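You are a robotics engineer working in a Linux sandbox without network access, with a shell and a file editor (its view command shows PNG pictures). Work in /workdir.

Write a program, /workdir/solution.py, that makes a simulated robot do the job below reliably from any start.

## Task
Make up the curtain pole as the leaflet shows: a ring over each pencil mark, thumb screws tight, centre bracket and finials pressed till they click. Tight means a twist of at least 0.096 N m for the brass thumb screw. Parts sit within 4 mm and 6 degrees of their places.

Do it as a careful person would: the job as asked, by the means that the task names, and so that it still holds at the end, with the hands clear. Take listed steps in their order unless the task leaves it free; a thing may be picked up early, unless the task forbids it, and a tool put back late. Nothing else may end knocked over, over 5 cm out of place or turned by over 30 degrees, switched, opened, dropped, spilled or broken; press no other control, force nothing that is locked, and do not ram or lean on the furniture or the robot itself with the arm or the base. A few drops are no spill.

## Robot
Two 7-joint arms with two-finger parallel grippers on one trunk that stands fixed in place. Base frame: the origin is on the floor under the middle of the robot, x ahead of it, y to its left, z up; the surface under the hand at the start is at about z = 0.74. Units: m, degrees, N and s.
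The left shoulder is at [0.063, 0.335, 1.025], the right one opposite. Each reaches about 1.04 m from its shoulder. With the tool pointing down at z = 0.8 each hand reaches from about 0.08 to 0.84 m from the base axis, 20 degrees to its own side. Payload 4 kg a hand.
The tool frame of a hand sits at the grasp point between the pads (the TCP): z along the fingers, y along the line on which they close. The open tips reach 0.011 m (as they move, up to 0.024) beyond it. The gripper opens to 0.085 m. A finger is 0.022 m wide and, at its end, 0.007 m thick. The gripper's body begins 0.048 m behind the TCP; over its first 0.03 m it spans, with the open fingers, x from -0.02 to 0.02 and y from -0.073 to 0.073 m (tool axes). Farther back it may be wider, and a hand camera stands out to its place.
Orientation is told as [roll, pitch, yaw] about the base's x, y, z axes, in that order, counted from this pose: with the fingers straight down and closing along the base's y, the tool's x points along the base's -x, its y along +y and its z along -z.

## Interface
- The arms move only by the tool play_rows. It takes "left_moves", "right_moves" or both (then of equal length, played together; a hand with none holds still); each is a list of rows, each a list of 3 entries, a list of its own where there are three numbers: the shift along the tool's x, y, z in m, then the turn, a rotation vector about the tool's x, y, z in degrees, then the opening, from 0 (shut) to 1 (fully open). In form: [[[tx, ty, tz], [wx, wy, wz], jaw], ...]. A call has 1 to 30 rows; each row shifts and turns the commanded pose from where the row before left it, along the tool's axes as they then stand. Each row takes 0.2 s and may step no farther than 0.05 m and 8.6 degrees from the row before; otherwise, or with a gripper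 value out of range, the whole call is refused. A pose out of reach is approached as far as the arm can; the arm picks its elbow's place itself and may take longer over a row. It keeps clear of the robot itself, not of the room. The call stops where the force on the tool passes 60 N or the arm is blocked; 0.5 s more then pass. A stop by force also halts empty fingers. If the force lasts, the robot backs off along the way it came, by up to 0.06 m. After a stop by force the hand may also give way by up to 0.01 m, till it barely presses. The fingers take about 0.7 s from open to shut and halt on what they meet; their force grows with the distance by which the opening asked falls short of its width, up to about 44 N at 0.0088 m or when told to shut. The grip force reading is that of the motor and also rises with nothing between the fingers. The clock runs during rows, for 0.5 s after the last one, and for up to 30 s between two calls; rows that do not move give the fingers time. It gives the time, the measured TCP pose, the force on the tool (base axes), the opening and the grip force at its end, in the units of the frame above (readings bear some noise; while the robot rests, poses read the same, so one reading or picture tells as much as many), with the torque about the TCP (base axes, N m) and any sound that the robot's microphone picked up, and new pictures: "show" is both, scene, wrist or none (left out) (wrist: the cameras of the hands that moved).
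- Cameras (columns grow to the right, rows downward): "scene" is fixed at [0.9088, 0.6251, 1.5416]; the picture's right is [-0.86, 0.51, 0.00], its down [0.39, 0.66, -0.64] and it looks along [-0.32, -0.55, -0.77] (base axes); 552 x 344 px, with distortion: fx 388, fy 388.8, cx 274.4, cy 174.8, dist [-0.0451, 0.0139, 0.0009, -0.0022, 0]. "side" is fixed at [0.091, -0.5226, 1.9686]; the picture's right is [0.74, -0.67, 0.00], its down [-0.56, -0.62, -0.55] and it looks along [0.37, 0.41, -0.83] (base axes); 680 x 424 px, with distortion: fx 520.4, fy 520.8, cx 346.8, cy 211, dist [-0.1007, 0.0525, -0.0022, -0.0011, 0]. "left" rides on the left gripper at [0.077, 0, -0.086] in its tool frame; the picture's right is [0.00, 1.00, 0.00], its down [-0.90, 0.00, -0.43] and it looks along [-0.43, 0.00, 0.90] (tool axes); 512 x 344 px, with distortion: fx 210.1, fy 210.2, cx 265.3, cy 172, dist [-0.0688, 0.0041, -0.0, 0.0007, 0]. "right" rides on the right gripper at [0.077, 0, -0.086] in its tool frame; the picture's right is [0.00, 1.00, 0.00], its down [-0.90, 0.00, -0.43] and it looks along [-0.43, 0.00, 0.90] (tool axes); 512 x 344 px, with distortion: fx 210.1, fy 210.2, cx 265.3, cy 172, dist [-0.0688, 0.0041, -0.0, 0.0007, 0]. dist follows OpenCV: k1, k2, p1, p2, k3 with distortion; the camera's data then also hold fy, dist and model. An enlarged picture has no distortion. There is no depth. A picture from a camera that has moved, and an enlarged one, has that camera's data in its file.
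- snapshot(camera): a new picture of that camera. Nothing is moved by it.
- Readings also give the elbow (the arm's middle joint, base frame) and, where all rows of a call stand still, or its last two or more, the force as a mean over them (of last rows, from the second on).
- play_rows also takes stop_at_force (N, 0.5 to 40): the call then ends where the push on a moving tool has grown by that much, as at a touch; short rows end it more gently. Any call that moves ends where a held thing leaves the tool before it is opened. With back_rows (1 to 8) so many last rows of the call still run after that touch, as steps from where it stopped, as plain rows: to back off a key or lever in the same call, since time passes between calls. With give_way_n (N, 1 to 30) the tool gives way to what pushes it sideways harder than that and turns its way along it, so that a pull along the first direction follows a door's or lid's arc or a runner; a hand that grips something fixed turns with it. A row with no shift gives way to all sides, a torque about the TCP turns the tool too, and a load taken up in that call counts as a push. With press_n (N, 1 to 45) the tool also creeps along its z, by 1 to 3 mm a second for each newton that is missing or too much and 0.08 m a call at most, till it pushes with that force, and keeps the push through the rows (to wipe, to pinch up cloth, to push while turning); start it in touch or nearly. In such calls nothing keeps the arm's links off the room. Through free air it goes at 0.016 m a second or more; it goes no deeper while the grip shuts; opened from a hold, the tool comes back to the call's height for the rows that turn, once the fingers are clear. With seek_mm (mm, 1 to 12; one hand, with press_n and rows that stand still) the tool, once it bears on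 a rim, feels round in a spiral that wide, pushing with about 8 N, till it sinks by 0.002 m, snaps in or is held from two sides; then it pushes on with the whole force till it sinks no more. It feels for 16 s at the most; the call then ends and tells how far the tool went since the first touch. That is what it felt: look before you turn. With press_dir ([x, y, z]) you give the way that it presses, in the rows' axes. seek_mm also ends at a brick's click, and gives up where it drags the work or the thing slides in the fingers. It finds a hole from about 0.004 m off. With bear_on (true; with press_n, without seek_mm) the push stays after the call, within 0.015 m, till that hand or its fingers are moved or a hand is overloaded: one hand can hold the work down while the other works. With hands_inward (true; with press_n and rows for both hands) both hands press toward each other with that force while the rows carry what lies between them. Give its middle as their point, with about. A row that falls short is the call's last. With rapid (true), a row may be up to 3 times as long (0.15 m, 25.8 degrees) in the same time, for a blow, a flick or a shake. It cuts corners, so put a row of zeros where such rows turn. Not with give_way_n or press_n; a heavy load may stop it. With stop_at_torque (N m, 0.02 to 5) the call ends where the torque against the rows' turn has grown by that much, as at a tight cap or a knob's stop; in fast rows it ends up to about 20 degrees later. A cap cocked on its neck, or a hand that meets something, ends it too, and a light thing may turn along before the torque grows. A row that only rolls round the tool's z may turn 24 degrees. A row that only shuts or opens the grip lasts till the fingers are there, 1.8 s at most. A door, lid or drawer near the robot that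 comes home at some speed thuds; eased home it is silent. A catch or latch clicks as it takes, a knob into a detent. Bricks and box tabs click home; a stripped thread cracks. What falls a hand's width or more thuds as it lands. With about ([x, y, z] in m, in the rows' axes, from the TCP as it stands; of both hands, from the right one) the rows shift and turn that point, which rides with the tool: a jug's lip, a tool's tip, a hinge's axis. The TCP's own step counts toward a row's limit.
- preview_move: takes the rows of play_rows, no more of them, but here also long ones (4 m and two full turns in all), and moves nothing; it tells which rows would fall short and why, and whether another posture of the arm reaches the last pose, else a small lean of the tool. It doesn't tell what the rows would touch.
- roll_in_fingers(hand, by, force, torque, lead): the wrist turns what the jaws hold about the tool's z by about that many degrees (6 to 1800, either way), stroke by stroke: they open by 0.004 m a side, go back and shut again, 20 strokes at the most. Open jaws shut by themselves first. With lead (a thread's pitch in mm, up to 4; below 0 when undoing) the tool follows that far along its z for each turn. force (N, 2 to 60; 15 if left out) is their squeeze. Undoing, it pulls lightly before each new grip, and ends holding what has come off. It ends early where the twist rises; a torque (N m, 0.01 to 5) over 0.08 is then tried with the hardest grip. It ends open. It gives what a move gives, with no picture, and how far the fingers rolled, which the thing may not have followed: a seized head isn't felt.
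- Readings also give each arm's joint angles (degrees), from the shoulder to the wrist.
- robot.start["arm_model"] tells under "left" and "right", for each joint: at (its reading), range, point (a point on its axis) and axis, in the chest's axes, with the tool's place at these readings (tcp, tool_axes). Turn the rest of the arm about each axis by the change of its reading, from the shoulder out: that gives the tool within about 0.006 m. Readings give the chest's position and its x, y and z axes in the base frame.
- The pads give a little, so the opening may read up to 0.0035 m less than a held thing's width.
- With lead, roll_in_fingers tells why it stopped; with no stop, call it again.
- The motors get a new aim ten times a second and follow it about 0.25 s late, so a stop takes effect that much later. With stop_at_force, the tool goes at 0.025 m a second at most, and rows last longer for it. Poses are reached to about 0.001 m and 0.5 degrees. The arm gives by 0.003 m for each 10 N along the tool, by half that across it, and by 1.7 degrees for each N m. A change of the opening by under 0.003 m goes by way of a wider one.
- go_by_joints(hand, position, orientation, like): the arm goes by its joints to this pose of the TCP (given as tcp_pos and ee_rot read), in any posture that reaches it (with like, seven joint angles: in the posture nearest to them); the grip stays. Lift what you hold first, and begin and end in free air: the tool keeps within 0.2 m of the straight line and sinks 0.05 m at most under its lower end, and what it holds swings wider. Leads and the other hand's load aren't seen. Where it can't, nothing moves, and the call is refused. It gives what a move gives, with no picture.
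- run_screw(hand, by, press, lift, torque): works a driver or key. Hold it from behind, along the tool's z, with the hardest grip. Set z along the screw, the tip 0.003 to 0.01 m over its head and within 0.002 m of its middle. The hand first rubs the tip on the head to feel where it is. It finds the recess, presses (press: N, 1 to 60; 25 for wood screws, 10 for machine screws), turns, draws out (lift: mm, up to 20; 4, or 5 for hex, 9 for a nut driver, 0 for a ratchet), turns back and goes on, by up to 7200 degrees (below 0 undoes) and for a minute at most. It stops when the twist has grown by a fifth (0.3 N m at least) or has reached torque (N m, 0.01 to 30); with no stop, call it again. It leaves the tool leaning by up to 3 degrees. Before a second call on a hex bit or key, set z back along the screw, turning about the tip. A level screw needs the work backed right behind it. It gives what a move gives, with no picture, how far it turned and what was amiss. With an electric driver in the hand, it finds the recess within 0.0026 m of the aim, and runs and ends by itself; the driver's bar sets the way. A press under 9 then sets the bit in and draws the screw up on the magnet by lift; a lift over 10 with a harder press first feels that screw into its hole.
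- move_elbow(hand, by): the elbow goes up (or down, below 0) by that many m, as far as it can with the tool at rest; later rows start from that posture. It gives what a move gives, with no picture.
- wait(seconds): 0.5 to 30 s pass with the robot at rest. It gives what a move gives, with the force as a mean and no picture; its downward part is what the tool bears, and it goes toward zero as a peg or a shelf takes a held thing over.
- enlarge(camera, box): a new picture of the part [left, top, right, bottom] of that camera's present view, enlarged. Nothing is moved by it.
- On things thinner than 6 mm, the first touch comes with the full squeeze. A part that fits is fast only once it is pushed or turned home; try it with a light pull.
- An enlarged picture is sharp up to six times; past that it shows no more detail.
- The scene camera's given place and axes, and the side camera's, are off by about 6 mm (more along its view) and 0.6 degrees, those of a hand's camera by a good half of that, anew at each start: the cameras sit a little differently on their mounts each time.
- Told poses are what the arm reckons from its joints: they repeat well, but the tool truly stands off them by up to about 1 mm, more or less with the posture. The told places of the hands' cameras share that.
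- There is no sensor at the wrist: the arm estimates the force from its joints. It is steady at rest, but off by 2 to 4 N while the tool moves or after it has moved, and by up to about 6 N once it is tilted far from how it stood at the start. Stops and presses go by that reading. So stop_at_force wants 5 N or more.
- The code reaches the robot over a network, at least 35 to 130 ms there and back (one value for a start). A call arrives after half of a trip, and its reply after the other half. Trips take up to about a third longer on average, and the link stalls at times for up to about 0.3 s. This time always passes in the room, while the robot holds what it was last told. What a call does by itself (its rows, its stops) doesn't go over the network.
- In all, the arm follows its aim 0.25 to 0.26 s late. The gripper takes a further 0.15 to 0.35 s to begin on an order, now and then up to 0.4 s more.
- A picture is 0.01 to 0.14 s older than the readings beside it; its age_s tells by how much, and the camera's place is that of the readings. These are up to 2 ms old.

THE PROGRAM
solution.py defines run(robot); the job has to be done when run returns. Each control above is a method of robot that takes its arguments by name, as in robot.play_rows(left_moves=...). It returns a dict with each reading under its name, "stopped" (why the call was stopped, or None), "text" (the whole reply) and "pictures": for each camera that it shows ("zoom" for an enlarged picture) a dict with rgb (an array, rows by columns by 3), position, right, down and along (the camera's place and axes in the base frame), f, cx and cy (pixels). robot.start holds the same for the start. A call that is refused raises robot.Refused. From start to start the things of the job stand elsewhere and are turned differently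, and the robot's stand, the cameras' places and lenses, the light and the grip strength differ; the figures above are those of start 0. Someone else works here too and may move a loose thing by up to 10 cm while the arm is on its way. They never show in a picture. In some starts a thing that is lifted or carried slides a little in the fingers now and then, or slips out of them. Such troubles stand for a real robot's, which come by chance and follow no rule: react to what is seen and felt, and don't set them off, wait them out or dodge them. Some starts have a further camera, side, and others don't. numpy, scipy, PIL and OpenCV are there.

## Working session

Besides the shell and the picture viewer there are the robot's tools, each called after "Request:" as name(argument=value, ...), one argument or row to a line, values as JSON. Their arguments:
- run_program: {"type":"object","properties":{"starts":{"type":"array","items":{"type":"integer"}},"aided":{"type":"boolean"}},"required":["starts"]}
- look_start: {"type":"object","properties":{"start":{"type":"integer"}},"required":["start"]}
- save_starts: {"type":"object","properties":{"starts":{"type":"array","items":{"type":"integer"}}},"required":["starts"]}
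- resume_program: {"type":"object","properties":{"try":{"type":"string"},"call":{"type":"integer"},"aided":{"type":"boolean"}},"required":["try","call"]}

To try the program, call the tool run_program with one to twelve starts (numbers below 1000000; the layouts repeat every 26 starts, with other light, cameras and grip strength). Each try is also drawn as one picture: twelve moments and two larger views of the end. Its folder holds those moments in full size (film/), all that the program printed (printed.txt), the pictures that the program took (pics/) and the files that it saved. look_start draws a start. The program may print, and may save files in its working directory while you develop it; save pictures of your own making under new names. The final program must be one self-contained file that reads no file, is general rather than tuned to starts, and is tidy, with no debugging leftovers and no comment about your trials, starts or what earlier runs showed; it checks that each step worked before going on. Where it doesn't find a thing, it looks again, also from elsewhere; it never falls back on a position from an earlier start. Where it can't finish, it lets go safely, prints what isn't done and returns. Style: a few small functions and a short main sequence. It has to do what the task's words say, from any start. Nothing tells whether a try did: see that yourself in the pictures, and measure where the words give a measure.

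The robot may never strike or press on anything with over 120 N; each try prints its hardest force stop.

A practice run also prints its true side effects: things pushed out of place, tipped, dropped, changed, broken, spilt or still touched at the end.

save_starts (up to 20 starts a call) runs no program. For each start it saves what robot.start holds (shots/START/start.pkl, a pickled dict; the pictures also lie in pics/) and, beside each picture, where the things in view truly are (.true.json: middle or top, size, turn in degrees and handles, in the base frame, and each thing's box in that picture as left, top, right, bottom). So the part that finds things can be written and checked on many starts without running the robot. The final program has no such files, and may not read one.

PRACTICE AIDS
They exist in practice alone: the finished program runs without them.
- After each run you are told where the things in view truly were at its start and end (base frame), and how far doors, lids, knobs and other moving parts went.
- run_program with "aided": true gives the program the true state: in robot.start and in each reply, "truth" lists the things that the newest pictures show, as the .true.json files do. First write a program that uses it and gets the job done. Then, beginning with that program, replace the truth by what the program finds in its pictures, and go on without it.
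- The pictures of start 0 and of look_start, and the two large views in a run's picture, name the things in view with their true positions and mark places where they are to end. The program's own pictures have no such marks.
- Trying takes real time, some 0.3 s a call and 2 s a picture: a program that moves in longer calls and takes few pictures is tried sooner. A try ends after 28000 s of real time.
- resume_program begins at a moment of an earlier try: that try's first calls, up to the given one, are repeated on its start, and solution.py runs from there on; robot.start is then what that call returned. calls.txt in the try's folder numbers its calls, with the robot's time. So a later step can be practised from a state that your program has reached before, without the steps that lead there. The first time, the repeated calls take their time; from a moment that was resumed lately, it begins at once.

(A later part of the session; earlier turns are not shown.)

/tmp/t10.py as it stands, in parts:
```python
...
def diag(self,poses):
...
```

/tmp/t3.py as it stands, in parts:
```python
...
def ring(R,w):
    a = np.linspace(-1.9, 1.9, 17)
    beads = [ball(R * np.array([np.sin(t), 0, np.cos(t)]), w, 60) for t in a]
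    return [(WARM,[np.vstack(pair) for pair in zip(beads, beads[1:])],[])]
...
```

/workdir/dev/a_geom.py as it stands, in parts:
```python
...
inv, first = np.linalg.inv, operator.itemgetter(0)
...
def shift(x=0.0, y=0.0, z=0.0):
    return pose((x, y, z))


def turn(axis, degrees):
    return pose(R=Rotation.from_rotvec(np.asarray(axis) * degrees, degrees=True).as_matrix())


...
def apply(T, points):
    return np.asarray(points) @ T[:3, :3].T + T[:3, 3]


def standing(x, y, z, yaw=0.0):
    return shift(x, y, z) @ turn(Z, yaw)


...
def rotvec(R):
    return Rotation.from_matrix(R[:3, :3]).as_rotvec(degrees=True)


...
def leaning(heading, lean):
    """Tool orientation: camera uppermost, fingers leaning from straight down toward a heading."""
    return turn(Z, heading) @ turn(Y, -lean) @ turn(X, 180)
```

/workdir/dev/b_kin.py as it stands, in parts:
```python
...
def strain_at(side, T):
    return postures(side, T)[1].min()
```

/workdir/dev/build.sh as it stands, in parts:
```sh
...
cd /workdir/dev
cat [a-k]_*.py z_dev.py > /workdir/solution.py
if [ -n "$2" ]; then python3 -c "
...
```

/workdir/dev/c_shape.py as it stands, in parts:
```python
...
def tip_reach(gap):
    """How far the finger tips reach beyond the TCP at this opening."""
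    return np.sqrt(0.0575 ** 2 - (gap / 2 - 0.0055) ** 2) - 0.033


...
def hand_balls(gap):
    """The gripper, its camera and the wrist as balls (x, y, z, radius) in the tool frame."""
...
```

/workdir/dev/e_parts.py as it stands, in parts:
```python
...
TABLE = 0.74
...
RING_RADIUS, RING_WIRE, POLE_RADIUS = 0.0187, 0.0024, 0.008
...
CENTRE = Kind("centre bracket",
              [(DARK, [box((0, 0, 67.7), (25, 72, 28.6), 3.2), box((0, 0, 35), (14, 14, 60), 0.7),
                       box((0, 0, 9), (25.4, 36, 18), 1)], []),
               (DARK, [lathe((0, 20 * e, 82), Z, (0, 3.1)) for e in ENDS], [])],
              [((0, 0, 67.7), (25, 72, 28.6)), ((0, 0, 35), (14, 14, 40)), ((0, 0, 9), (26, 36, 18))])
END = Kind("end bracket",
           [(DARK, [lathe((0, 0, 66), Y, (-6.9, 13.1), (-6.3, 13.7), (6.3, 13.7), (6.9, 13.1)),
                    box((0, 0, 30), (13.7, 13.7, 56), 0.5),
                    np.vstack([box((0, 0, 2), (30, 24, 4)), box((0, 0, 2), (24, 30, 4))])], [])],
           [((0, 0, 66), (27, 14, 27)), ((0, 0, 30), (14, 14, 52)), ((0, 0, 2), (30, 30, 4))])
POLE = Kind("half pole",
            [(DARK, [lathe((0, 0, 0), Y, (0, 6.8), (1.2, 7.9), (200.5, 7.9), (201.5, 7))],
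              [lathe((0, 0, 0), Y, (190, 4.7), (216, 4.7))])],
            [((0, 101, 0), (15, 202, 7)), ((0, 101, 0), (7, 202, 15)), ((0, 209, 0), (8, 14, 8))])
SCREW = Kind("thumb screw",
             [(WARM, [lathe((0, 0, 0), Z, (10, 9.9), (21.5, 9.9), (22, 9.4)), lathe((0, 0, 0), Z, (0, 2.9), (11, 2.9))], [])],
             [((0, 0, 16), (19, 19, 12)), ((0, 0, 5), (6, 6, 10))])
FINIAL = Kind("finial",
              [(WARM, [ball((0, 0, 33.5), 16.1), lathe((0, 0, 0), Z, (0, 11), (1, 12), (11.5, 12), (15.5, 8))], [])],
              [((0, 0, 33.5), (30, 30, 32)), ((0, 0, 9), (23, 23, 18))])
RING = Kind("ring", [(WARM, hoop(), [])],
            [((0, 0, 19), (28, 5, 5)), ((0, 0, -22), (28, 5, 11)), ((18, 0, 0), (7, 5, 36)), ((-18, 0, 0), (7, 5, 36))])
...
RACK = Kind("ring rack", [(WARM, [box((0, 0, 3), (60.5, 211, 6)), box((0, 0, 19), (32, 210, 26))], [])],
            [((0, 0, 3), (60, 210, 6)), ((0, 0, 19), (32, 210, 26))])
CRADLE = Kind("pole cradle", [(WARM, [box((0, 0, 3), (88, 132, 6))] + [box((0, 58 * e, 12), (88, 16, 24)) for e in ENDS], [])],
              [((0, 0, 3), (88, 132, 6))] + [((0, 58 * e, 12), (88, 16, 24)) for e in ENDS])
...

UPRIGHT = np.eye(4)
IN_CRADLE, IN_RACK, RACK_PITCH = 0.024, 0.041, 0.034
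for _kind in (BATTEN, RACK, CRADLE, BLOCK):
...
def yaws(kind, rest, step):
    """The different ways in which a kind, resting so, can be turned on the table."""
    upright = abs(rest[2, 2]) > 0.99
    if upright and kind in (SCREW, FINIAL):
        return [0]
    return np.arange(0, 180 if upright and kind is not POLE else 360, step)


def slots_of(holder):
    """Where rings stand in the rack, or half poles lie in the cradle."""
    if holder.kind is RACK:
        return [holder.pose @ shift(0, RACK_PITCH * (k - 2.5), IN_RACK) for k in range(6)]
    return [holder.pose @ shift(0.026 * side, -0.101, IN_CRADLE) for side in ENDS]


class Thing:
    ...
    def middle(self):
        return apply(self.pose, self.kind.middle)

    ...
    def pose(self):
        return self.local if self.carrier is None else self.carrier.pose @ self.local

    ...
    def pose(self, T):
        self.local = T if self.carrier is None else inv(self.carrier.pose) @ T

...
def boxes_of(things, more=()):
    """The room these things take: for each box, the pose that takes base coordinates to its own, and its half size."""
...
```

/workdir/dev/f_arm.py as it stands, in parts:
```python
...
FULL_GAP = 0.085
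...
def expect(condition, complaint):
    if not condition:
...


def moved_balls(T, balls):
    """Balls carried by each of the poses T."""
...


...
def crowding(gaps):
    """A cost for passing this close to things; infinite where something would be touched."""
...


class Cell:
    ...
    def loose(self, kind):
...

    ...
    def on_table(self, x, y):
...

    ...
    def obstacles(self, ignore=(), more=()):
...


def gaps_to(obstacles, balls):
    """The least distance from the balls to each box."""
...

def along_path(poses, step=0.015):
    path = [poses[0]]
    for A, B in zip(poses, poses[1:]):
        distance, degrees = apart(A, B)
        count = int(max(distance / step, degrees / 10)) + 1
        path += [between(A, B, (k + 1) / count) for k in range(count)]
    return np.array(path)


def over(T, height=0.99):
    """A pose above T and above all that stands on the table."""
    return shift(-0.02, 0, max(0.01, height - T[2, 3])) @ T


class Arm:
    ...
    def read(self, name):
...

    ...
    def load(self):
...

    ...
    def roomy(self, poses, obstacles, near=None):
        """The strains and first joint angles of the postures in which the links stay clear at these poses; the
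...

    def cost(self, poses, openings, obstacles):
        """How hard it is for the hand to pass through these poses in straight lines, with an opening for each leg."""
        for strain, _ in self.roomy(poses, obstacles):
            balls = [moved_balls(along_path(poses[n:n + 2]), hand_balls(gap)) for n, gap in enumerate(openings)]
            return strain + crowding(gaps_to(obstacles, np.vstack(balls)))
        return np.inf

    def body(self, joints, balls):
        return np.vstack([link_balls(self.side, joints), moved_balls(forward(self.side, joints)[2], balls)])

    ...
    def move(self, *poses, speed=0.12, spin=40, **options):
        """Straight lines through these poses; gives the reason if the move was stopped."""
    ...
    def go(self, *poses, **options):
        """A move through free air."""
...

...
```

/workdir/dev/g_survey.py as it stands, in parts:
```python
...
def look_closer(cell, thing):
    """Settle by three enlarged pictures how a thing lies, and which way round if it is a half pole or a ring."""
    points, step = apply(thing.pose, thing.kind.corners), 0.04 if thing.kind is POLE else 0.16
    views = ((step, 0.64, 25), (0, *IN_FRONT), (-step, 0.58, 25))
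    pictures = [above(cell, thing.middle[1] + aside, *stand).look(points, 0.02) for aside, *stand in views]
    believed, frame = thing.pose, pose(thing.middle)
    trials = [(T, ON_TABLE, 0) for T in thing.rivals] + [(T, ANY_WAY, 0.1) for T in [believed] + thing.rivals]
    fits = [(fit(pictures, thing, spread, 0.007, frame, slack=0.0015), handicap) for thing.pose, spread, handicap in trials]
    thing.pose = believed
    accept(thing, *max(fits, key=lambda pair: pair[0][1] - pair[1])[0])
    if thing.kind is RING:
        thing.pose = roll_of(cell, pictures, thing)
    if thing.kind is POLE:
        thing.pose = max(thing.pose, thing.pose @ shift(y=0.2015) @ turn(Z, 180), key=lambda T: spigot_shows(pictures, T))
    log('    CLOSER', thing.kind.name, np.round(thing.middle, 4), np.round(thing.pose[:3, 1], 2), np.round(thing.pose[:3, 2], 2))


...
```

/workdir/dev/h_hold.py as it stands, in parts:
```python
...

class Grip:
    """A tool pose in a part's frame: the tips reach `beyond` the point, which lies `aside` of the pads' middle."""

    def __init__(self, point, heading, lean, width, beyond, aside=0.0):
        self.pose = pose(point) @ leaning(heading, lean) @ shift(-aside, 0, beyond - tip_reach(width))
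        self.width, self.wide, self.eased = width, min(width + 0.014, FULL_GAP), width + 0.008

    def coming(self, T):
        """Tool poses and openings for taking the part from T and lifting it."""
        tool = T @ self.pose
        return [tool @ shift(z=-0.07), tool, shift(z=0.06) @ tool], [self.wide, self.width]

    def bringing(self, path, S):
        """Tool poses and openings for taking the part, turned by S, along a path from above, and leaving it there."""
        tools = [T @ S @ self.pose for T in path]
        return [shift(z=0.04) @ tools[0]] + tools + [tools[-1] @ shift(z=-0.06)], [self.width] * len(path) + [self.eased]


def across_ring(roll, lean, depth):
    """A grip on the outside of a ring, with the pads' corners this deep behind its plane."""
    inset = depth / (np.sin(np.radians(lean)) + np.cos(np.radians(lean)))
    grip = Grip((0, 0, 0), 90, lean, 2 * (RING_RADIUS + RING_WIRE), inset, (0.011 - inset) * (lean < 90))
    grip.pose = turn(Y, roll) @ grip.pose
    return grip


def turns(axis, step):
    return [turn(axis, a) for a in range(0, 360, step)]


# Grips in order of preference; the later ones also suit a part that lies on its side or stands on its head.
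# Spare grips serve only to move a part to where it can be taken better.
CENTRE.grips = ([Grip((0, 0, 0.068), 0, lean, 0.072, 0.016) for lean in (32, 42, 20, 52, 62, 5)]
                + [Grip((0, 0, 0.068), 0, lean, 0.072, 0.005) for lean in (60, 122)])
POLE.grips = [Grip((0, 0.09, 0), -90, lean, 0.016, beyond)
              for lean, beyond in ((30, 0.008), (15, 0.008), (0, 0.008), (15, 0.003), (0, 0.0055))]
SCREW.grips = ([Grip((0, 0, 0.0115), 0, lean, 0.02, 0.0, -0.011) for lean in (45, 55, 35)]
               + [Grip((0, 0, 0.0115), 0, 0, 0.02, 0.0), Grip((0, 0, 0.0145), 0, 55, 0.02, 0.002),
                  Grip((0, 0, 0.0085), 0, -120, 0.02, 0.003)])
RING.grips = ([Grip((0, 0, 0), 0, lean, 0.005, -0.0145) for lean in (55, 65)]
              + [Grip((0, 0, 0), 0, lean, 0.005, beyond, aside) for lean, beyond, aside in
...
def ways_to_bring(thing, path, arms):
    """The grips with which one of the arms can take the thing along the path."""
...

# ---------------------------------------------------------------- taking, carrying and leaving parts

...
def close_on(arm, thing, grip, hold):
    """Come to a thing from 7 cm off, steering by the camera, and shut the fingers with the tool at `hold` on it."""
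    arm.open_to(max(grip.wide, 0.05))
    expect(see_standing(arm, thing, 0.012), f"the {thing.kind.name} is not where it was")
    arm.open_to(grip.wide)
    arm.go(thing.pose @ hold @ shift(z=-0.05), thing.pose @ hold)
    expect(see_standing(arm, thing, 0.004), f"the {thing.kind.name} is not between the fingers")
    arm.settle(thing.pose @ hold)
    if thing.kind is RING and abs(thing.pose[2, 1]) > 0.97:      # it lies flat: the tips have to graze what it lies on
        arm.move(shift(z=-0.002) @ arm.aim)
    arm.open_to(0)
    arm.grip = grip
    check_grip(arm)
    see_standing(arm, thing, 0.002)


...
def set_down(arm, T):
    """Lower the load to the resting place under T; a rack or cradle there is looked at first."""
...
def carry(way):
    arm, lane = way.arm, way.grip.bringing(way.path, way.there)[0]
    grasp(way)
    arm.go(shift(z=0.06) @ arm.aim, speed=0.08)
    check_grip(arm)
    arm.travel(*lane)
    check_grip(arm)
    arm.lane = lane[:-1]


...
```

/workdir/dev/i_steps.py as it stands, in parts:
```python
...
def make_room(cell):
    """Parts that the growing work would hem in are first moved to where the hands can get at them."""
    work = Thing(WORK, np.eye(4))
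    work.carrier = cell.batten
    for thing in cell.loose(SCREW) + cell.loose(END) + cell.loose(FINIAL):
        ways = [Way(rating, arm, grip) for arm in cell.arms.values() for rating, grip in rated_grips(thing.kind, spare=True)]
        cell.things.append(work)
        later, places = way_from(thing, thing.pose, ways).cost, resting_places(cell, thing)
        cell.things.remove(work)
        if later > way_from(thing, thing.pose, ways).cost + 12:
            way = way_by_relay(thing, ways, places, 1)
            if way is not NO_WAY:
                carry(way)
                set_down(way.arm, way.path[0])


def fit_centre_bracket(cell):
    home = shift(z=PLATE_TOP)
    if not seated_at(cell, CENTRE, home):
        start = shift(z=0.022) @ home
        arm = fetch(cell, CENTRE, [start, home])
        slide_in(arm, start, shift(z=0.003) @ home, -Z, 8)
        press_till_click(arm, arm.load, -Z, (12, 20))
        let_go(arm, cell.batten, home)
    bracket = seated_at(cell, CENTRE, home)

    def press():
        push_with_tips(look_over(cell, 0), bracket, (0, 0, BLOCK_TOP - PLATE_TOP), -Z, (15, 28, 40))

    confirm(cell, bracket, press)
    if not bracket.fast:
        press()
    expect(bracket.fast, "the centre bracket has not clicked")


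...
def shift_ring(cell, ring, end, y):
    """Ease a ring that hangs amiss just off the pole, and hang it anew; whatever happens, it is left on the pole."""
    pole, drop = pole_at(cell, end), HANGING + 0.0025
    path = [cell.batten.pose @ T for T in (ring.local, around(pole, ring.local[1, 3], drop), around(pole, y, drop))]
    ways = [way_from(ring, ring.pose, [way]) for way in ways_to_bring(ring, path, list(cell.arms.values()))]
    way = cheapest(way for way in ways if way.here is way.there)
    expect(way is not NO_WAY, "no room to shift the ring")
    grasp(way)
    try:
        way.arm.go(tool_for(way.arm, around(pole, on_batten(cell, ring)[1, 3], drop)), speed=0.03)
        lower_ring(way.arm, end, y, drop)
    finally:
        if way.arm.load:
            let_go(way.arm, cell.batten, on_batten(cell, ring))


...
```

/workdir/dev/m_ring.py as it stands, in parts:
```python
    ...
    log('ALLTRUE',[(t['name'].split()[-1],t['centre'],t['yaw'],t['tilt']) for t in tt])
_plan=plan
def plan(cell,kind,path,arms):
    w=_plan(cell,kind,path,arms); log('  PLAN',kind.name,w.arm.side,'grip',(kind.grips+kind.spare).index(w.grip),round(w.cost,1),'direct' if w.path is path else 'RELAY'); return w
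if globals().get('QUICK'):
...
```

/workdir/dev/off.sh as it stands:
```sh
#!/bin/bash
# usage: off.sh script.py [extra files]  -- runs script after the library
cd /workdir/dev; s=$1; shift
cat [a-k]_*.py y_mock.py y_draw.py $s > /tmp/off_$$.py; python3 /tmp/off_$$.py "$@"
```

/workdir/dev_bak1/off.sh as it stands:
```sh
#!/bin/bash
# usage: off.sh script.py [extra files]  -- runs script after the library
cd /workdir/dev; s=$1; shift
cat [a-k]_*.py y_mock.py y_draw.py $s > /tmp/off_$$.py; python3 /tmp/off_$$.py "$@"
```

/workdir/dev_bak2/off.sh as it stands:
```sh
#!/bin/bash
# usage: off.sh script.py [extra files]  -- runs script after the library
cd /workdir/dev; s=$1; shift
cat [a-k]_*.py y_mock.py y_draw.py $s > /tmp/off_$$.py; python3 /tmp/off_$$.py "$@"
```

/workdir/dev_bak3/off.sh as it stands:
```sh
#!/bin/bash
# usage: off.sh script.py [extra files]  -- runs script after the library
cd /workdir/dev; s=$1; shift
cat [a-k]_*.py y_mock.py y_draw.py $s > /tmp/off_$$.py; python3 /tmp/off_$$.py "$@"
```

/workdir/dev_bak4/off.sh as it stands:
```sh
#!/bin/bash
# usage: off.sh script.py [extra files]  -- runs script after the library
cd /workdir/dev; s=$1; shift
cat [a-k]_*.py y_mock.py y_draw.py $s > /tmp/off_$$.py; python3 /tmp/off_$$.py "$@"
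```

```bash
cd /workdir/dev; mkdir -p ../dev_bak6; cp *.py *.txt *.sh ../dev_bak6/; python3 - <<'E'
s=open('h_hold.py').read()
old=s[s.index("class Grip:"):s.index("# ---------------------------------------------------------------- taking, carrying")]
new='''class Grip:
    """A tool pose in a part's frame: the tips reach `beyond` the point, which lies `aside` of the pads' middle."""

    def __init__(self, point, heading, lean, width, beyond, aside=0.0):
        self.pose = pose(point) @ leaning(heading, lean) @ shift(-aside, 0, beyond - tip_reach(width))
        self.width, self.wide, self.eased, self.lift = width, min(width + 0.014, FULL_GAP), width + 0.008, 0.06

    def leaving(self, tool):
        """Tool poses that lift the part; one that cannot be lifted far is then drawn back."""
        lifted = shift(z=self.lift) @ tool
        return [lifted] + [lifted @ shift(z=-0.06)] * (self.lift < 0.05)

    def coming(self, T):
        """Tool poses and openings for taking the part from T."""
        tool = T @ self.pose
        leaving = self.leaving(tool)
        return [tool @ shift(z=-0.07), tool] + leaving, [self.wide] + [self.width] * len(leaving)

    def bringing(self, path, S):
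        """Tool poses and openings for taking the part, turned by S, along a path from above, and leaving it there."""
        tools = [T @ S @ self.pose for T in path]
        return [shift(z=0.04) @ tools[0]] + tools + [tools[-1] @ shift(z=-0.06)], [self.width] * len(path) + [self.eased]

    def from_above(self, T, turned):
        """Those turns of a part at T with which the hand points downward and stays over the table."""
        heights, balls = (T @ turned @ self.pose)[:, 2], hand_balls(self.width)
        return turned[(heights[:, 2] < -0.15) & (heights[:, 3] + (heights[:, :3] @ balls[:, :3].T - balls[:, 3]).min(1) > TABLE)]


def pinch(frame, lean, width, depth, lift=0.06):
    """A grip with the corners of the pads, which close along a frame's y and reach this deep under its origin."""
    inset = depth / (abs(np.sin(np.radians(lean))) + np.cos(np.radians(lean)))
    grip = Grip((0, 0, 0), 0, lean, width, inset, np.sign(lean) * (inset - 0.011))
    grip.pose, grip.lift = frame @ grip.pose, lift
    return grip


def turns(axis, step):
    return np.array([turn(axis, a) for a in range(0, 360, step)])


# Grips in order of preference; the later ones also suit a part that lies on its side or stands on its head.
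# Spare grips serve only to move a part to where it can be taken better.
# Waists (a frame with y across the part, and the width there) are where it can be pinched however it lies.
ACROSS, RING_WIDTH = turn(Z, 90), 2 * (RING_RADIUS + RING_WIRE)
CENTRE.grips = ([Grip((0, 0, 0.068), 0, lean, 0.072, 0.016) for lean in (32, 42, 20, 52, 62, 5)]
                + [Grip((0, 0, 0.068), 0, lean, 0.072, 0.005) for lean in (60, 122)])
CENTRE.waists = [(shift(z=0.068), 0.072), (shift(z=0.068) @ ACROSS, 0.025), (shift(z=0.036), 0.014), (shift(z=0.036) @ ACROSS, 0.014)]
POLE.grips = [Grip((0, 0.09, 0), -90, lean, 0.016, beyond)
              for lean, beyond in ((30, 0.008), (15, 0.008), (0, 0.008), (15, 0.003), (0, 0.0055))]
POLE.waists = [(shift(y=y) @ ACROSS, 0.016) for y in (0.1, 0.06, 0.14, 0.02, 0.18)]
SCREW.grips = ([Grip((0, 0, 0.0115), 0, lean, 0.02, 0.0, -0.011) for lean in (45, 55, 35)]
               + [Grip((0, 0, 0.0115), 0, 0, 0.02, 0.0), Grip((0, 0, 0.0145), 0, 55, 0.02, 0.002),
                  Grip((0, 0, 0.0085), 0, -120, 0.02, 0.003)])
SCREW.waists = [(shift(z=0.016), 0.02), (shift(z=0.011) @ turn(X, 90), 0.022)]
RING.grips = ([Grip((0, 0, 0), 0, lean, 0.005, -0.0145) for lean in (55, 65)]
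              + [Grip((0, 0, 0), 0, lean, 0.005, beyond, aside) for lean, beyond, aside in
                 ((42, -0.0125, 0.012), (30, -0.0085, 0.02), (18, -0.006, 0.023))])
RING.spare = [pinch(turn(Y, roll) @ ACROSS @ turn(Y, -90), lean, RING_WIDTH, depth) for depth in (0.005, 0.0022)
              for lean in (-35, 0, -50) for roll in (0, 30, -30, 60, -60, 120, -120, 150, -150, 180)]
RING.waists = [(turn(Y, roll) @ ACROSS, RING_WIDTH) for roll in (0, 20, -20, 40, -40, 60, -60)]
END.grips = ([Grip((0, 0, 0.031), 0, lean, 0.014, 0.010) for lean in (62, 70, 55)]
             + [Grip((0, 0, 0.06), 0, lean, 0.014, 0.012) for lean in (5, 25, 40)]
             + [Grip((0, 0, 0.031), heading, 62, 0.014, 0.005) for heading in (0, 90)])
END.spare = [Grip((0, 0, 0.066), 90, lean, 0.0274, 0.009) for lean in (20, 40)]
END.waists = [(shift(z=0.031), 0.014), (shift(z=0.031) @ ACROSS, 0.014), (shift(z=0.066), 0.014), (shift(z=0.066) @ ACROSS, 0.0274)]
FINIAL.grips = ([Grip((0, 0, 0.0335), 0, lean, 0.0325, 0.013) for lean in (-35, -45, 68, 55, -25, 30, 5)]
                + [Grip((0, 0, 0.0335), 0, lean, 0.0325, 0.007) for lean in (-50, 55)])
FINIAL.waists = [(shift(z=0.0335) @ turn(X, skew), 0.0325) for skew in (0, 25, -25)]
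CENTRE.turns = END.turns = RING.turns = turns(Z, 180)
SCREW.turns = FINIAL.turns = turns(Z, 15)
POLE.turns = turns(Y, 10)

Way = collections.namedtuple("Way", "cost arm grip path there here thing", defaults=(None,) * 6)
NO_WAY = Way(np.inf)
CLEARANCE = shift(z=0.003)       # a part may be let go this far over its resting place if the fingers are in the way


def ranked(ways):
    return sorted((way for way in ways if np.isfinite(way.cost)), key=first)


def dearer(way, cost):
    return way._replace(cost=way.cost + cost)


def cheapest(ways, extend=lambda way: way):
    """The cheapest of these ways once they are extended, which only ever adds to their cost."""
    best = NO_WAY
    for way in ranked(ways):
        if way.cost < best.cost:
            best = min(best, extend(way), key=first)
    return best


def easiest(arm, moves, obstacles):
    """The least cost among these moves (each its tool poses and openings), and which move has it."""
    lowest = [(min(tools, key=lambda T: T[2, 3]), openings[0]) for tools, openings in moves]
    rough = [strain_at(arm.side, T) if T[2, 2] < -0.15 and gaps_to(obstacles, moved_balls(T, hand_balls(gap))).min() > 0
             else np.inf for T, gap in lowest]
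    best = (np.inf, 0)
    for k in np.argsort(rough):
        if rough[k] < best[0]:
            best = min(best, (arm.cost(*moves[k], obstacles), k))
    return best


def free_spots(cell, others):
    """A few points on the table, between the two arms, with the most room around them."""
    grid = [(x, y) for x in np.arange(0.54, 0.8, 0.02) for y in np.arange(-0.36, 0.37, 0.02) if cell.on_table(x, y)]
    room = [gaps_to(others, np.array([[x, y, TABLE + 0.01, 0]])).min() for x, y in grid]
    merit = [min(r, 0.075) - 0.08 * abs(y) - 0.1 * abs(x - 0.64) for r, (x, y) in zip(room, grid)]
    spots = []
    for k in np.argsort(merit)[::-1]:
        if room[k] > 0.03 and all(np.hypot(*np.subtract(grid[k], spot)) > 0.09 for spot in spots):
            spots.append(grid[k])
    return spots[:5]


def resting_places(cell, thing):
    """For each way in which the thing can rest, the poses in which it may be set down for a new grip."""
    kind, others = thing.kind, boxes_of([t for t in cell.things if t is not thing])
    slots = [T for holder in cell.loose({RING: RACK, POLE: CRADLE}.get(kind)) for T in slots_of(holder)]
    slots = [T for T in slots if all(np.linalg.norm(apply(T, kind.middle) - t.middle) > 0.02 for t in cell.loose(kind))]
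    slots += [T @ END_FOR_END for T in slots if kind is POLE]
    spots = free_spots(cell, others)
    places = [[standing(x, y, TABLE, yaw) @ rest @ shift(*-kind.middle) for x, y in spots for yaw in yaws(kind, rest, 30)]
              for rest in kind.rests]
    return [slots] + [[T for T in poses if gaps_to(others, moved_balls(T, kind.balls)).min() > 0.01
                       and all(cell.on_table(x, y) for x, y, _ in apply(T, kind.corners))] for poses in places]


class Planner:
    """Ways of moving one thing. A way begins as an arm and a grip; taking the thing and bringing it add to its cost."""

    def __init__(self, cell, thing):
        self.thing, self.kind, self.obstacles = thing, thing.kind, cell.obstacles([thing])
        self.usual = [Way(0.4 * k, arm, g) for k, g in enumerate(self.kind.grips) for arm in cell.arms.values()]
        self.every = self.usual + [Way(3 + 0.1 * k, arm, g) for k, g in enumerate(self.kind.spare) for arm in cell.arms.values()]
        self.makeshift = [Way(6 + 0.02 * k, arm, g) for k, g in enumerate(self.pinches()) for arm in cell.arms.values()]

    def pinches(self):
        """Grips for the thing just as it lies: on each of its waists that is about level, from any side."""
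        T, kind = self.thing.pose, self.kind
        overhead = moved_balls([shift(z=z) @ T for z in (0.02, 0.04, 0.06)], kind.balls)
        lift = 0.06 if gaps_to(self.obstacles, overhead).min() > 0 else 0.012
        for waist, width in kind.waists:
            frame = min(kind.turns @ waist, key=lambda F: abs((T @ F)[2, 1]))
            up = (T @ frame)[2]
            for depth, lean, side in itertools.product((0.005, 0.0022) if kind is RING else (0.01, 0.006),
                                                       (0, 20, 40, 55, 68, -20), turns(Z, 180) if abs(up[1]) < 0.5 else ()):
                yield pinch(frame @ turn(Y, np.degrees(np.arctan2(up[0], up[2]))) @ side, lean, width, depth, lift)

    def taken(self, way, T):
        turned = way.grip.from_above(T, self.kind.turns)
        cost, k = easiest(way.arm, [way.grip.coming(T @ S) for S in turned], self.obstacles)
        return dearer(way, cost)._replace(here=turned[k], thing=self.thing) if np.isfinite(cost) else NO_WAY

    def brought(self, way, path):
        turned = way.grip.from_above(path[-1], self.kind.turns)
        cost, k = easiest(way.arm, [way.grip.bringing(path, S) for S in turned], self.obstacles)
        return dearer(way, cost)._replace(there=turned[k], path=path) if np.isfinite(cost) else NO_WAY

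    def way_from(self, T, ways):
        return cheapest(ways, lambda way: self.taken(way, T))

    def by_relay(self, ends, places, relays):
        """The first leg of a way on which the thing is set down and taken anew, up to so many times,
        until it can go on by one of the ways `ends`."""
        starts = ranked(self.taken(way, self.thing.pose) for way in self.every + self.makeshift)
        for _ in range(relays if starts else 0):
            stops = [ranked(Way(self.way_from(T, ends).cost, path=[CLEARANCE @ T]) for T in poses) for poses in places]
            best = cheapest(sum(stops, []), lambda stop: dearer(
                cheapest(starts, lambda way: self.brought(way, stop.path)), stop.cost))
            if best is not NO_WAY:
                return best
            onward = ranked(dearer(self.brought(way, stop.path), stop.cost)
                            for some in stops for stop in some[:12] for way in self.every)
            ends = {(way.arm, way.grip): way for way in onward[::-1]}.values()
        return NO_WAY


def plan(cell, kind, path, arms):
    """How to begin bringing a loose part of this kind along the path: straight there, or first to a resting place."""
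    planners = [Planner(cell, thing) for thing in cell.loose(kind)]
    expect(planners, f"no {kind.name} is to be seen")
    ends = ranked(planners[0].brought(way, path) for way in planners[0].usual if way.arm in arms)
    best = cheapest(p.way_from(p.thing.pose, ends) for p in planners)
    if best.cost > 40 and ends:
        relays = (p.by_relay(ends, resting_places(cell, p.thing), 3) for p in planners)
        best = cheapest([best, dearer(next((way for way in relays if way is not NO_WAY), NO_WAY), 20)])
    expect(best is not NO_WAY, f"no {kind.name} can be brought to its place")
    return best


'''
s=s.replace(old,new)
s=s.replace("arm.go(shift(z=0.06) @ arm.aim, speed=0.08)","arm.go(*way.grip.leaving(arm.aim), speed=0.08)")
open('h_hold.py','w').write(s)
s=open('i_steps.py').read()
old=s[s.index("        ways = [Way(rating, arm, grip) for arm in cell.arms.values()"):s.index("def fit_centre_bracket")]
new='''        now = Planner(cell, thing)
        cell.things.append(work)
        later, places = Planner(cell, thing), resting_places(cell, thing)
        cell.things.remove(work)
        if later.way_from(thing.pose, later.every).cost > now.way_from(thing.pose, now.every).cost + 12:
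            way = now.by_relay(now.every, places, 1)
            if way is not NO_WAY:
                carry(way)
                set_down(way.arm, way.path[0])


'''
s=s.replace(old,new)
s=s.replace('''    ways = [way_from(ring, ring.pose, [way]) for way in ways_to_bring(ring, path, list(cell.arms.values()))]
    way = cheapest(way for way in ways if way.here is way.there)
''','''    planner = Planner(cell, ring)
    ways = ranked(planner.brought(planner.taken(way, ring.pose), path) for way in planner.usual)
    way = cheapest(way for way in ways if np.allclose(way.here, way.there))
''')
open('i_steps.py','w').write(s)
s=open('h_hold.py').read()
s=s.replace("""    def brought(self, way, path):
        turned = way.grip.from_above(path[-1], self.kind.turns)
""","""    def brought(self, way, path):
        turned = way.grip.from_above(path[-1], self.kind.turns) if way.grip else []
""")
open('h_hold.py','w').write(s)
s=open('e_parts.py').read()
s=s.replace("UPRIGHT = np.eye(4)\n","UPRIGHT, END_FOR_END = np.eye(4), shift(y=0.2015) @ turn(Z, 180)\n"); open('e_parts.py','w').write(s)
s=open('g_survey.py').read()
s=s.replace("thing.pose @ shift(y=0.2015) @ turn(Z, 180)","thing.pose @ END_FOR_END"); open('g_survey.py','w').write(s)
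s=open('f_arm.py').read()
old=s[s.index("def along_path"):s.index("def over(")]
new='''def along_path(poses, step=0.015):
    """Poses on the straight lines through these, no farther apart than the step and 10 degrees."""
    path = [poses[0][None]]
    for A, B in zip(poses, poses[1:]):
        offset, rotation = B[:3, 3] - A[:3, 3], rotvec(A.T[:3, :3] @ B[:3, :3])
        shares = np.linspace(0, 1, int(max(np.linalg.norm(offset) / step, np.linalg.norm(rotation) / 10)) + 2)[1:, None]
        path.append(np.tile(A, (len(shares), 1, 1)))
        path[-1][:, :3, :3] = A[:3, :3] @ Rotation.from_rotvec(shares * rotation, degrees=True).as_matrix()
        path[-1][:, :3, 3] += shares * offset
    return np.vstack(path)


'''
s=s.replace(old,new)
old=s[s.index("        for strain, _ in self.roomy(poses, obstacles):"):s.index("    def body(")]
new='''        balls = [moved_balls(along_path(poses[n:n + 2]), hand_balls(gap)) for n, gap in enumerate(openings)]
        cost = crowding(gaps_to(obstacles, np.vstack(balls)))
        return cost + next(self.roomy(poses, obstacles), [np.inf])[0] if np.isfinite(cost) else cost

'''
s=s.replace(old,new)
open('f_arm.py','w').write(s)
for f in ('y_seq.txt','y_head.txt','z_dev.py'):
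    s=open(f).read()
    s=s.replace("(kind.grips+kind.spare).index(w.grip)","gname(kind,w.grip)").replace("(arm.load.kind.grips+arm.load.kind.spare).index(arm.grip)","gname(arm.load.kind,arm.grip)")
    s=s.replace("_plan=plan\n","_plan=plan\ndef gname(kind,g): return (kind.grips+kind.spare).index(g) if g in kind.grips+kind.spare else f'P{g.width*1000:.0f}'+'low'*(g.lift<0.05)\n",1)
    open(f,'w').write(s)
E
time OMP_NUM_THREADS=1 ./off.sh y_seq.txt > /tmp/seq_after.txt 2>&1; n(){ sed -E 's/^([0-9]+) [0-9]+s/\1/; s/\([0-9]+s\)//g; s/<[-0-9 ]+> ?//g' $1; }; diff <(n /tmp/seq_before.txt) <(n /tmp/seq_after.txt) | cut -c1-330
```

```text
14c14
< 13 ceR0:7 haL0:1 haR2:1 thR0:0 thR1:4 riR1:5 riR1:5 riL3:3 riR3:3 riR0:7 riL4:24>[0.66 0.18] [down rin l4] riR3:3 enR4:25>[ 0.78 -0.02] [down end r4] enL0:3 enR0:5 fiL2:1 fiR2:1 
---
> 13 ceR0:7 haL0:1 haR2:1 thR0:0 thR1:4 riR1:5 riR1:5 riL3:3 riR3:3 riR0:7 riL4:24>[0.66 0.18] [down rin l4] riR3:3 enR3:25>[0.64 0.  ] [down end r3] enL0:4 enR0:5 fiL2:1 fiR2:1 
16c16
< 15 ceR0:0 haL1:1 haR1:1 thL0:0 thL0:1 riL3:3 riL3:3 riL3:4 riR3:3 riR3:5 riR0:5 enR0:27>[0.74 0.1 ] [down end r0] enL0:4 enR0:7 fiL2:1 fiR0:0 
---
> 15 ceR0:0 haL1:1 haR1:1 thL0:0 thL0:1 riL3:3 riL3:3 riL3:4 riR3:3 riR3:5 riR0:5 enR3:26>[ 0.66 -0.22] [down end r3] enL0:4 enR0:7 fiL2:1 fiR0:0 
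19c19
< 18 ceR0:1 haL1:1 haR1:1 thR0:0 thR0:0 riL3:3 riL3:3 riL3:3 riR3:3 riR3:4 riR0:6 enL0:7 enL2:25>[0.72 0.1 ] [down end l2] enR1:4 fiL2:1 fiR0:0 
---
> 18 ceR0:1 haL1:1 haR1:1 thR0:0 thR0:0 riL3:3 riL3:3 riL3:3 riR3:3 riR3:4 riR0:6 enL0:7 enL0:25>[0.72 0.  ] [down end l0] enR0:5 fiL2:1 fiR0:0 
23c23
< 22 ceR0:0 haL1:1 haR3:2 thR0:0 thR0:1 riL3:3 riL3:4 riL3:4 riR3:3 riR2:5 riR0:7 enL2:8 enR4:26>[ 0.72 -0.08] [down end r4] enR0:5 fiL1:1 fiR3:1 
---
> 22 ceR0:0 haL1:1 haR3:2 thR0:0 thR0:1 riL3:3 riL3:4 riL3:4 riR3:3 riR2:5 riR0:7 enL2:8 enR3:26>[ 0.64 -0.24] [down end r3] enR0:5 fiL1:1 fiR3:1 
real	2m7.048s
user	4m7.600s
sys	0m1.315s
```

```bash
cd /workdir/dev; python3 - <<'E'
s=open('y_mc_body.txt').read()
s=s.replace("""        if kind is RING: T=T@turn(Y,r.uniform(0,360))
""","""        if kind is RING: T=T@turn(Y,r.uniform(0,360))
        for o,half,h in [(c.batten,(0.03,0.245),0.0245)]+[(o,(0.012,0.1),0.0325) for o in c.loose(RACK)]:
            if (np.abs(apply(inv(o.pose),[*xy,0])[:2])<half).all() and (kind in (RING,SCREW) or r.random()<0.3): T=shift(z=h)@T
""")
s=s.replace("""OUT.append(f'FAIL {e}')""","""OUT.append(f'FAIL {str(e)[:30]} '+diag(c,t,k))""")
s=s.replace("def trial(seed):","""def diag(c,t,k):
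    if t.carrier: return ''
    p=Planner(c,t); st=ranked(p.taken(w,t.pose) for w in p.every+p.makeshift); pl=resting_places(c,t)
    return f"starts L{sum(w.arm.side=='left' for w in st)} R{sum(w.arm.side=='right' for w in st)} places {[len(x) for x in pl]}"
def trial(seed):""")
open('y_mc_body.txt','w').write(s)
E
cat y_head.txt y_mc_body.txt > y_mc.txt; time OMP_NUM_THREADS=1 timeout 560 ./off.sh y_mc.txt 0 200 2>&1 | cut -c1-260
```

```text
13 0s L23 k12 end bracket at [ 0.804 -0.29   0.754] z[ 0.4 -0.9 -0. ] y[0.9 0.4 0. ] near batten 1mm left 0.84 right 0.36 bx [-0.05 -0.25] | FAIL no end bracket can be brought  starts L0 R0 places [0, 12, 24, 24]
15 1s L23 k10 ring at [ 0.845 -0.163  0.767] z[0.1 1.  0. ] y[ 0. -0.  1.] near batten 0mm left 0.71 right 0.48 bx [-0.   -0.12] | FAIL no ring can be brought to its  starts L0 R0 places [6, 24]
18 0s L23 k10 ring at [0.86  0.088 0.767] z[-1.  -0.1  0. ] y[ 0. -0.  1.] near batten 0mm left 0.46 right 0.74 bx [0.02 0.13] | FAIL no ring can be brought to its  starts L0 R0 places [6, 24]
22 1s L20 k10 ring at [0.842 0.029 0.767] z[-0.2  1.  -0. ] y[-0.  0.  1.] near batten 0mm left 0.42 right 0.77 bx [0.03 0.05] | FAIL no ring can be brought to its  starts L0 R0 places [6, 60]
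45 1s L23 k10 ring at [0.632 0.267 0.775] z[-0.7 -0.7 -0. ] y[-0.  0.  1.] near ring rack 0mm left 0.28 right 0.91 bx [-0.21  0.31] | FAIL no ring can be brought to its  starts L0 R0 places [5, 24]
62 2s L11 k10 ring at [0.576 0.184 0.775] z[ 0.5 -0.8 -0. ] y[ 0. -0.  1.] near ring rack 0mm left 0.36 right 0.83 bx [-0.13  0.25] | FAIL no ring can be brought to its  starts L0 R0 places [5, 60]
86 1s L24 k10 ring at [ 0.877 -0.09   0.767] z[-0.7  0.7 -0. ] y[-0. -0.  1.] near batten 0mm left 0.64 right 0.56 bx [ 0.   -0.09] | FAIL no ring can be brought to its  starts L0 R0 places [6, 24]
89 0s L22 k10 ring at [ 0.784 -0.103  0.742] z[ 0.4  0.9 -0. ] y[0. 0. 1.] near batten 8mm left 0.65 right 0.54 bx [-0.07 -0.04] | FAIL no ring can be brought to its  starts L0 R0 places [6, 60]
91 1s L19 k4 thumb screw at [0.791 0.18  0.75 ] z[-0.9 -0.4  0. ] y[ 0.4 -0.9  0. ] near batten 4mm left 0.37 right 0.83 bx [-0.01  0.27] | FAIL no thumb screw can be brought  starts L0 R0 places [0, 5, 60, 5]
99 0s L24 k10 ring at [0.658 0.4   0.742] z[-0.9 -0.4  0. ] y[0. 0. 1.] near ring rack 1mm left 0.15 right 1.05 bx [-0.14  0.43] | FAIL no ring can be brought to its  starts L0 R0 places [6, 24]
105 1s L8 k10 ring at [0.6   0.22  0.775] z[ 1.   0.2 -0. ] y[ 0. -0.  1.] near ring rack 0mm left 0.38 right 0.82 bx [-0.21  0.2 ] | FAIL no ring can be brought to its  starts L0 R0 places [5, 60]
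123 1s L0 k10 ring at [ 0.794 -0.05   0.767] z[ 0.4 -0.9  0. ] y[-0.  0.  1.] near batten 0mm left 0.69 right 0.50 bx [ 0.01 -0.14] | FAIL no ring can be brought to its  starts L0 R0 places [6, 60]
131 1s L11 k10 ring at [ 0.803 -0.103  0.767] z[ 0.5  0.9 -0. ] y[ 0. -0.  1.] near batten 0mm left 0.65 right 0.54 bx [ 0.02 -0.08] | FAIL no ring can be brought to its  starts L0 R0 places [6, 60]
156 0s L24 k2 half pole at [ 0.812 -0.073  0.748] z[0. 0. 1.] y[ 0.1 -1.   0. ] near batten 11mm left 0.62 right 0.57 bx [-0.06 -0.06] | FAIL no half pole can be brought to starts L0 R0 places [4, 14]
166 1s L23 k10 ring at [ 0.842 -0.167  0.767] z[ 1.  -0.1 -0. ] y[ 0. -0.  1.] near batten 0mm left 0.71 right 0.48 bx [-0.01 -0.12] | FAIL no ring can be brought to its  starts L0 R0 places [6, 24]
168 1s L10 k4 thumb screw at [ 0.853 -0.071  0.774] z[0.8 0.6 0. ] y[-0.6  0.8  0. ] near batten 1mm left 0.57 right 0.63 bx [0.   0.04] | FAIL no thumb screw can be brought  starts L0 R0 places [0, 3, 36, 3]
182 0s L20 k2 half pole at [ 0.728 -0.127  0.748] z[0. 0. 1.] y[0.2 1.  0. ] near batten 8mm left 0.57 right 0.62 bx [-0.05 -0.13] | FAIL no half pole can be brought to starts L0 R0 places [4, 12]
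190 1s L9 k10 ring at [0.854 0.023 0.767] z[-0.2  1.  -0. ] y[0. 0. 1.] near batten 0mm left 0.52 right 0.67 bx [0.03 0.12] | noroute:worker/trial/park FAIL no ring can be brought to its  starts L0 R0 places [6, 60]
199 1s L11 k10 ring at [0.738 0.038 0.767] z[-0.4 -0.9  0. ] y[-0.  0.  1.] near batten 0mm left 0.51 right 0.69 bx [-0.01  0.07] | FAIL no ring can be brought to its  starts L0 R0 places [6, 60]
[(('centre bracket', True), 11), (('end bracket', False), 1), (('end bracket', True), 31), (('finial', True), 32), (('half pole', False), 2), (('half pole', True), 21), (('ring', False), 14), (('ring', True), 66), (('thumb screw', False), 2), (('thumb screw', 
time [1.0967 3.5536 7.7946]
real	2m39.519s
user	5m14.390s
sys	0m1.223s
```

```bash
cd /workdir/dev; python3 - <<'E'
s=open('h_hold.py').read()
s=s.replace("itertools.product((0.005, 0.0022) if kind is RING else (0.01, 0.006),","itertools.product((0.0022, -0.0015) if kind is RING else (0.01, 0.006),")
s=s.replace("""    inset = depth / (abs(np.sin(np.radians(lean))) + np.cos(np.radians(lean)))
    grip = Grip((0, 0, 0), 0, lean, width, inset, np.sign(lean) * (inset - 0.011))
""","""    inset = max(depth, 0.0022) / (abs(np.sin(np.radians(lean))) + np.cos(np.radians(lean)))
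    grip = Grip((0, 0, max(0.0022 - depth, 0)), 0, lean, width, inset, np.sign(lean) * (inset - 0.011))
""")
s=s.replace("""        arm.move(shift(z=-0.002) @ arm.aim)
""","""        tips = moved_balls(arm.pose, hand_balls(grip.width))
        arm.move(shift(z=min(thing.pose[2, 3] - RING_WIRE - 0.0018 - (tips[:, 2] - tips[:, 3]).min(), 0)) @ arm.aim)
""")
open('h_hold.py','w').write(s)
E
time KIND=ring OMP_NUM_THREADS=1 timeout 560 ./off.sh y_mc.txt 0 200 2>&1 | cut -c1-260
```

```text
9 1s L11 k10 ring at [ 0.78  -0.129  0.767] z[ 0.4 -0.9  0. ] y[-0.  0.  1.] near batten 0mm left 0.67 right 0.52 bx [-0.01 -0.1 ] | FAIL no ring can be brought to its  starts L0 R0 places [6, 60]
15 1s L23 k10 ring at [ 0.844 -0.121  0.767] z[0.1 1.  0. ] y[ 0. -0.  1.] near batten 0mm left 0.67 right 0.53 bx [-0.   -0.08] | FAIL no ring can be brought to its  starts L0 R0 places [6, 24]
22 1s L20 k10 ring at [0.855 0.103 0.767] z[-0.2  1.  -0. ] y[-0.  0.  1.] near batten 0mm left 0.34 right 0.85 bx [0.03 0.12] | FAIL no ring can be brought to its  starts L0 R0 places [6, 60]
24 1s L10 k10 ring at [ 0.849 -0.052  0.767] z[0.8 0.6 0. ] y[-0. -0.  1.] near batten 0mm left 0.55 right 0.65 bx [-0.    0.06] | FAIL no ring can be brought to its  starts L0 R0 places [6, 36]
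34 1s L1 k10 ring at [ 0.763 -0.073  0.767] z[0.4 0.9 0. ] y[ 0. -0.  1.] near batten 0mm left 0.57 right 0.62 bx [-0.01  0.1 ] | FAIL no ring can be brought to its  starts L0 R0 places [6, 60]
36 1s L10 k10 ring at [ 0.91  -0.019  0.742] z[ 0.2 -1.   0. ] y[-0. -0.  1.] near batten 5mm left 0.52 right 0.68 bx [0.07 0.08] | FAIL no ring can be brought to its  starts L0 R0 places [6, 36]
60 1s L4 k10 ring at [0.873 0.151 0.742] z[-0.5  0.8 -0. ] y[-0.  0.  1.] near batten 17mm left 0.49 right 0.70 bx [0.08 0.1 ] | FAIL no ring can be brought to its  starts L0 R0 places [6, 60]
89 1s L22 k10 ring at [ 0.784 -0.103  0.742] z[ 0.4  0.9 -0. ] y[0. 0. 1.] near batten 8mm left 0.65 right 0.54 bx [-0.07 -0.04] | FAIL no ring can be brought to its  starts L0 R0 places [6, 60]
100 1s L20 k10 ring at [ 0.773 -0.075  0.767] z[-0.5 -0.9 -0. ] y[-0. -0.  1.] near batten 0mm left 0.52 right 0.67 bx [-0.02 -0.07] | FAIL no ring can be brought to its  starts L0 R0 places [6, 60]
118 1s L10 k10 ring at [ 0.888 -0.195  0.767] z[ 1.  -0.3 -0. ] y[ 0. -0.  1.] near batten 0mm left 0.69 right 0.50 bx [ 0.02 -0.09] | FAIL no ring can be brought to its  starts L0 R0 places [6, 36]
123 1s L0 k10 ring at [ 0.795 -0.009  0.767] z[ 0.4 -0.9  0. ] y[-0.  0.  1.] near batten 0mm left 0.65 right 0.54 bx [ 0.01 -0.1 ] | FAIL no ring can be brought to its  starts L0 R0 places [6, 60]
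131 1s L11 k10 ring at [ 0.794 -0.065  0.767] z[ 0.5  0.9 -0. ] y[ 0. -0.  1.] near batten 0mm left 0.61 right 0.58 bx [ 0.02 -0.04] | FAIL no ring can be brought to its  starts L0 R0 places [6, 60]
142 1s L0 k10 ring at [0.771 0.173 0.767] z[-0.7  0.7  0. ] y[ 0. -0.  1.] near batten 0mm left 0.47 right 0.72 bx [-0.01  0.09] | FAIL no ring can be brought to its  starts L0 R0 places [6, 60]
156 0s L24 k10 ring at [0.919 0.144 0.742] z[-0.3  1.   0. ] y[-0. -0.  1.] near batten 20mm left 0.41 right 0.79 bx [0.08 0.14] | FAIL no ring can be brought to its  starts L0 R0 places [6, 24]
166 1s L23 k10 ring at [ 0.841 -0.126  0.767] z[ 1.  -0.1 -0. ] y[ 0. -0.  1.] near batten 0mm left 0.67 right 0.52 bx [-0.01 -0.08] | FAIL no ring can be brought to its  starts L0 R0 places [6, 24]
173 1s L22 k10 ring at [0.848 0.079 0.767] z[-1.  -0.2  0. ] y[0. 0. 1.] near batten 0mm left 0.46 right 0.73 bx [-0.    0.14] | FAIL no ring can be brought to its  starts L0 R0 places [6, 60]
174 1s L10 k10 ring at [ 0.842 -0.21   0.767] z[-0.2  1.  -0. ] y[0. 0. 1.] near batten 0mm left 0.71 right 0.49 bx [-0.03 -0.1 ] | FAIL no ring can be brought to its  starts L0 R0 places [6, 36]
178 1s L13 k10 ring at [0.799 0.069 0.742] z[ 0.5  0.8 -0. ] y[0. 0. 1.] near finial 9mm left 0.43 right 0.77 bx [-0.09  0.17] | FAIL no ring can be brought to its  starts L0 R0 places [6, 48]
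188 1s L11 k10 ring at [0.767 0.054 0.767] z[-0.1 -1.  -0. ] y[-0. -0.  1.] near batten 0mm left 0.49 right 0.70 bx [0.02 0.08] | FAIL no ring can be brought to its  starts L0 R0 places [6, 60]
199 2s L11 k10 ring at [0.733 0.058 0.767] z[-0.4 -0.9  0. ] y[-0.  0.  1.] near batten 0mm left 0.49 right 0.70 bx [-0.01  0.09] | FAIL no ring can be brought to its  starts L0 R0 places [6, 60]
[(('ring', False), 20), (('ring', True), 180)]
time [1.2128 3.6149 5.314 ]
real	2m47.446s
user	5m28.585s
sys	0m1.368s
```

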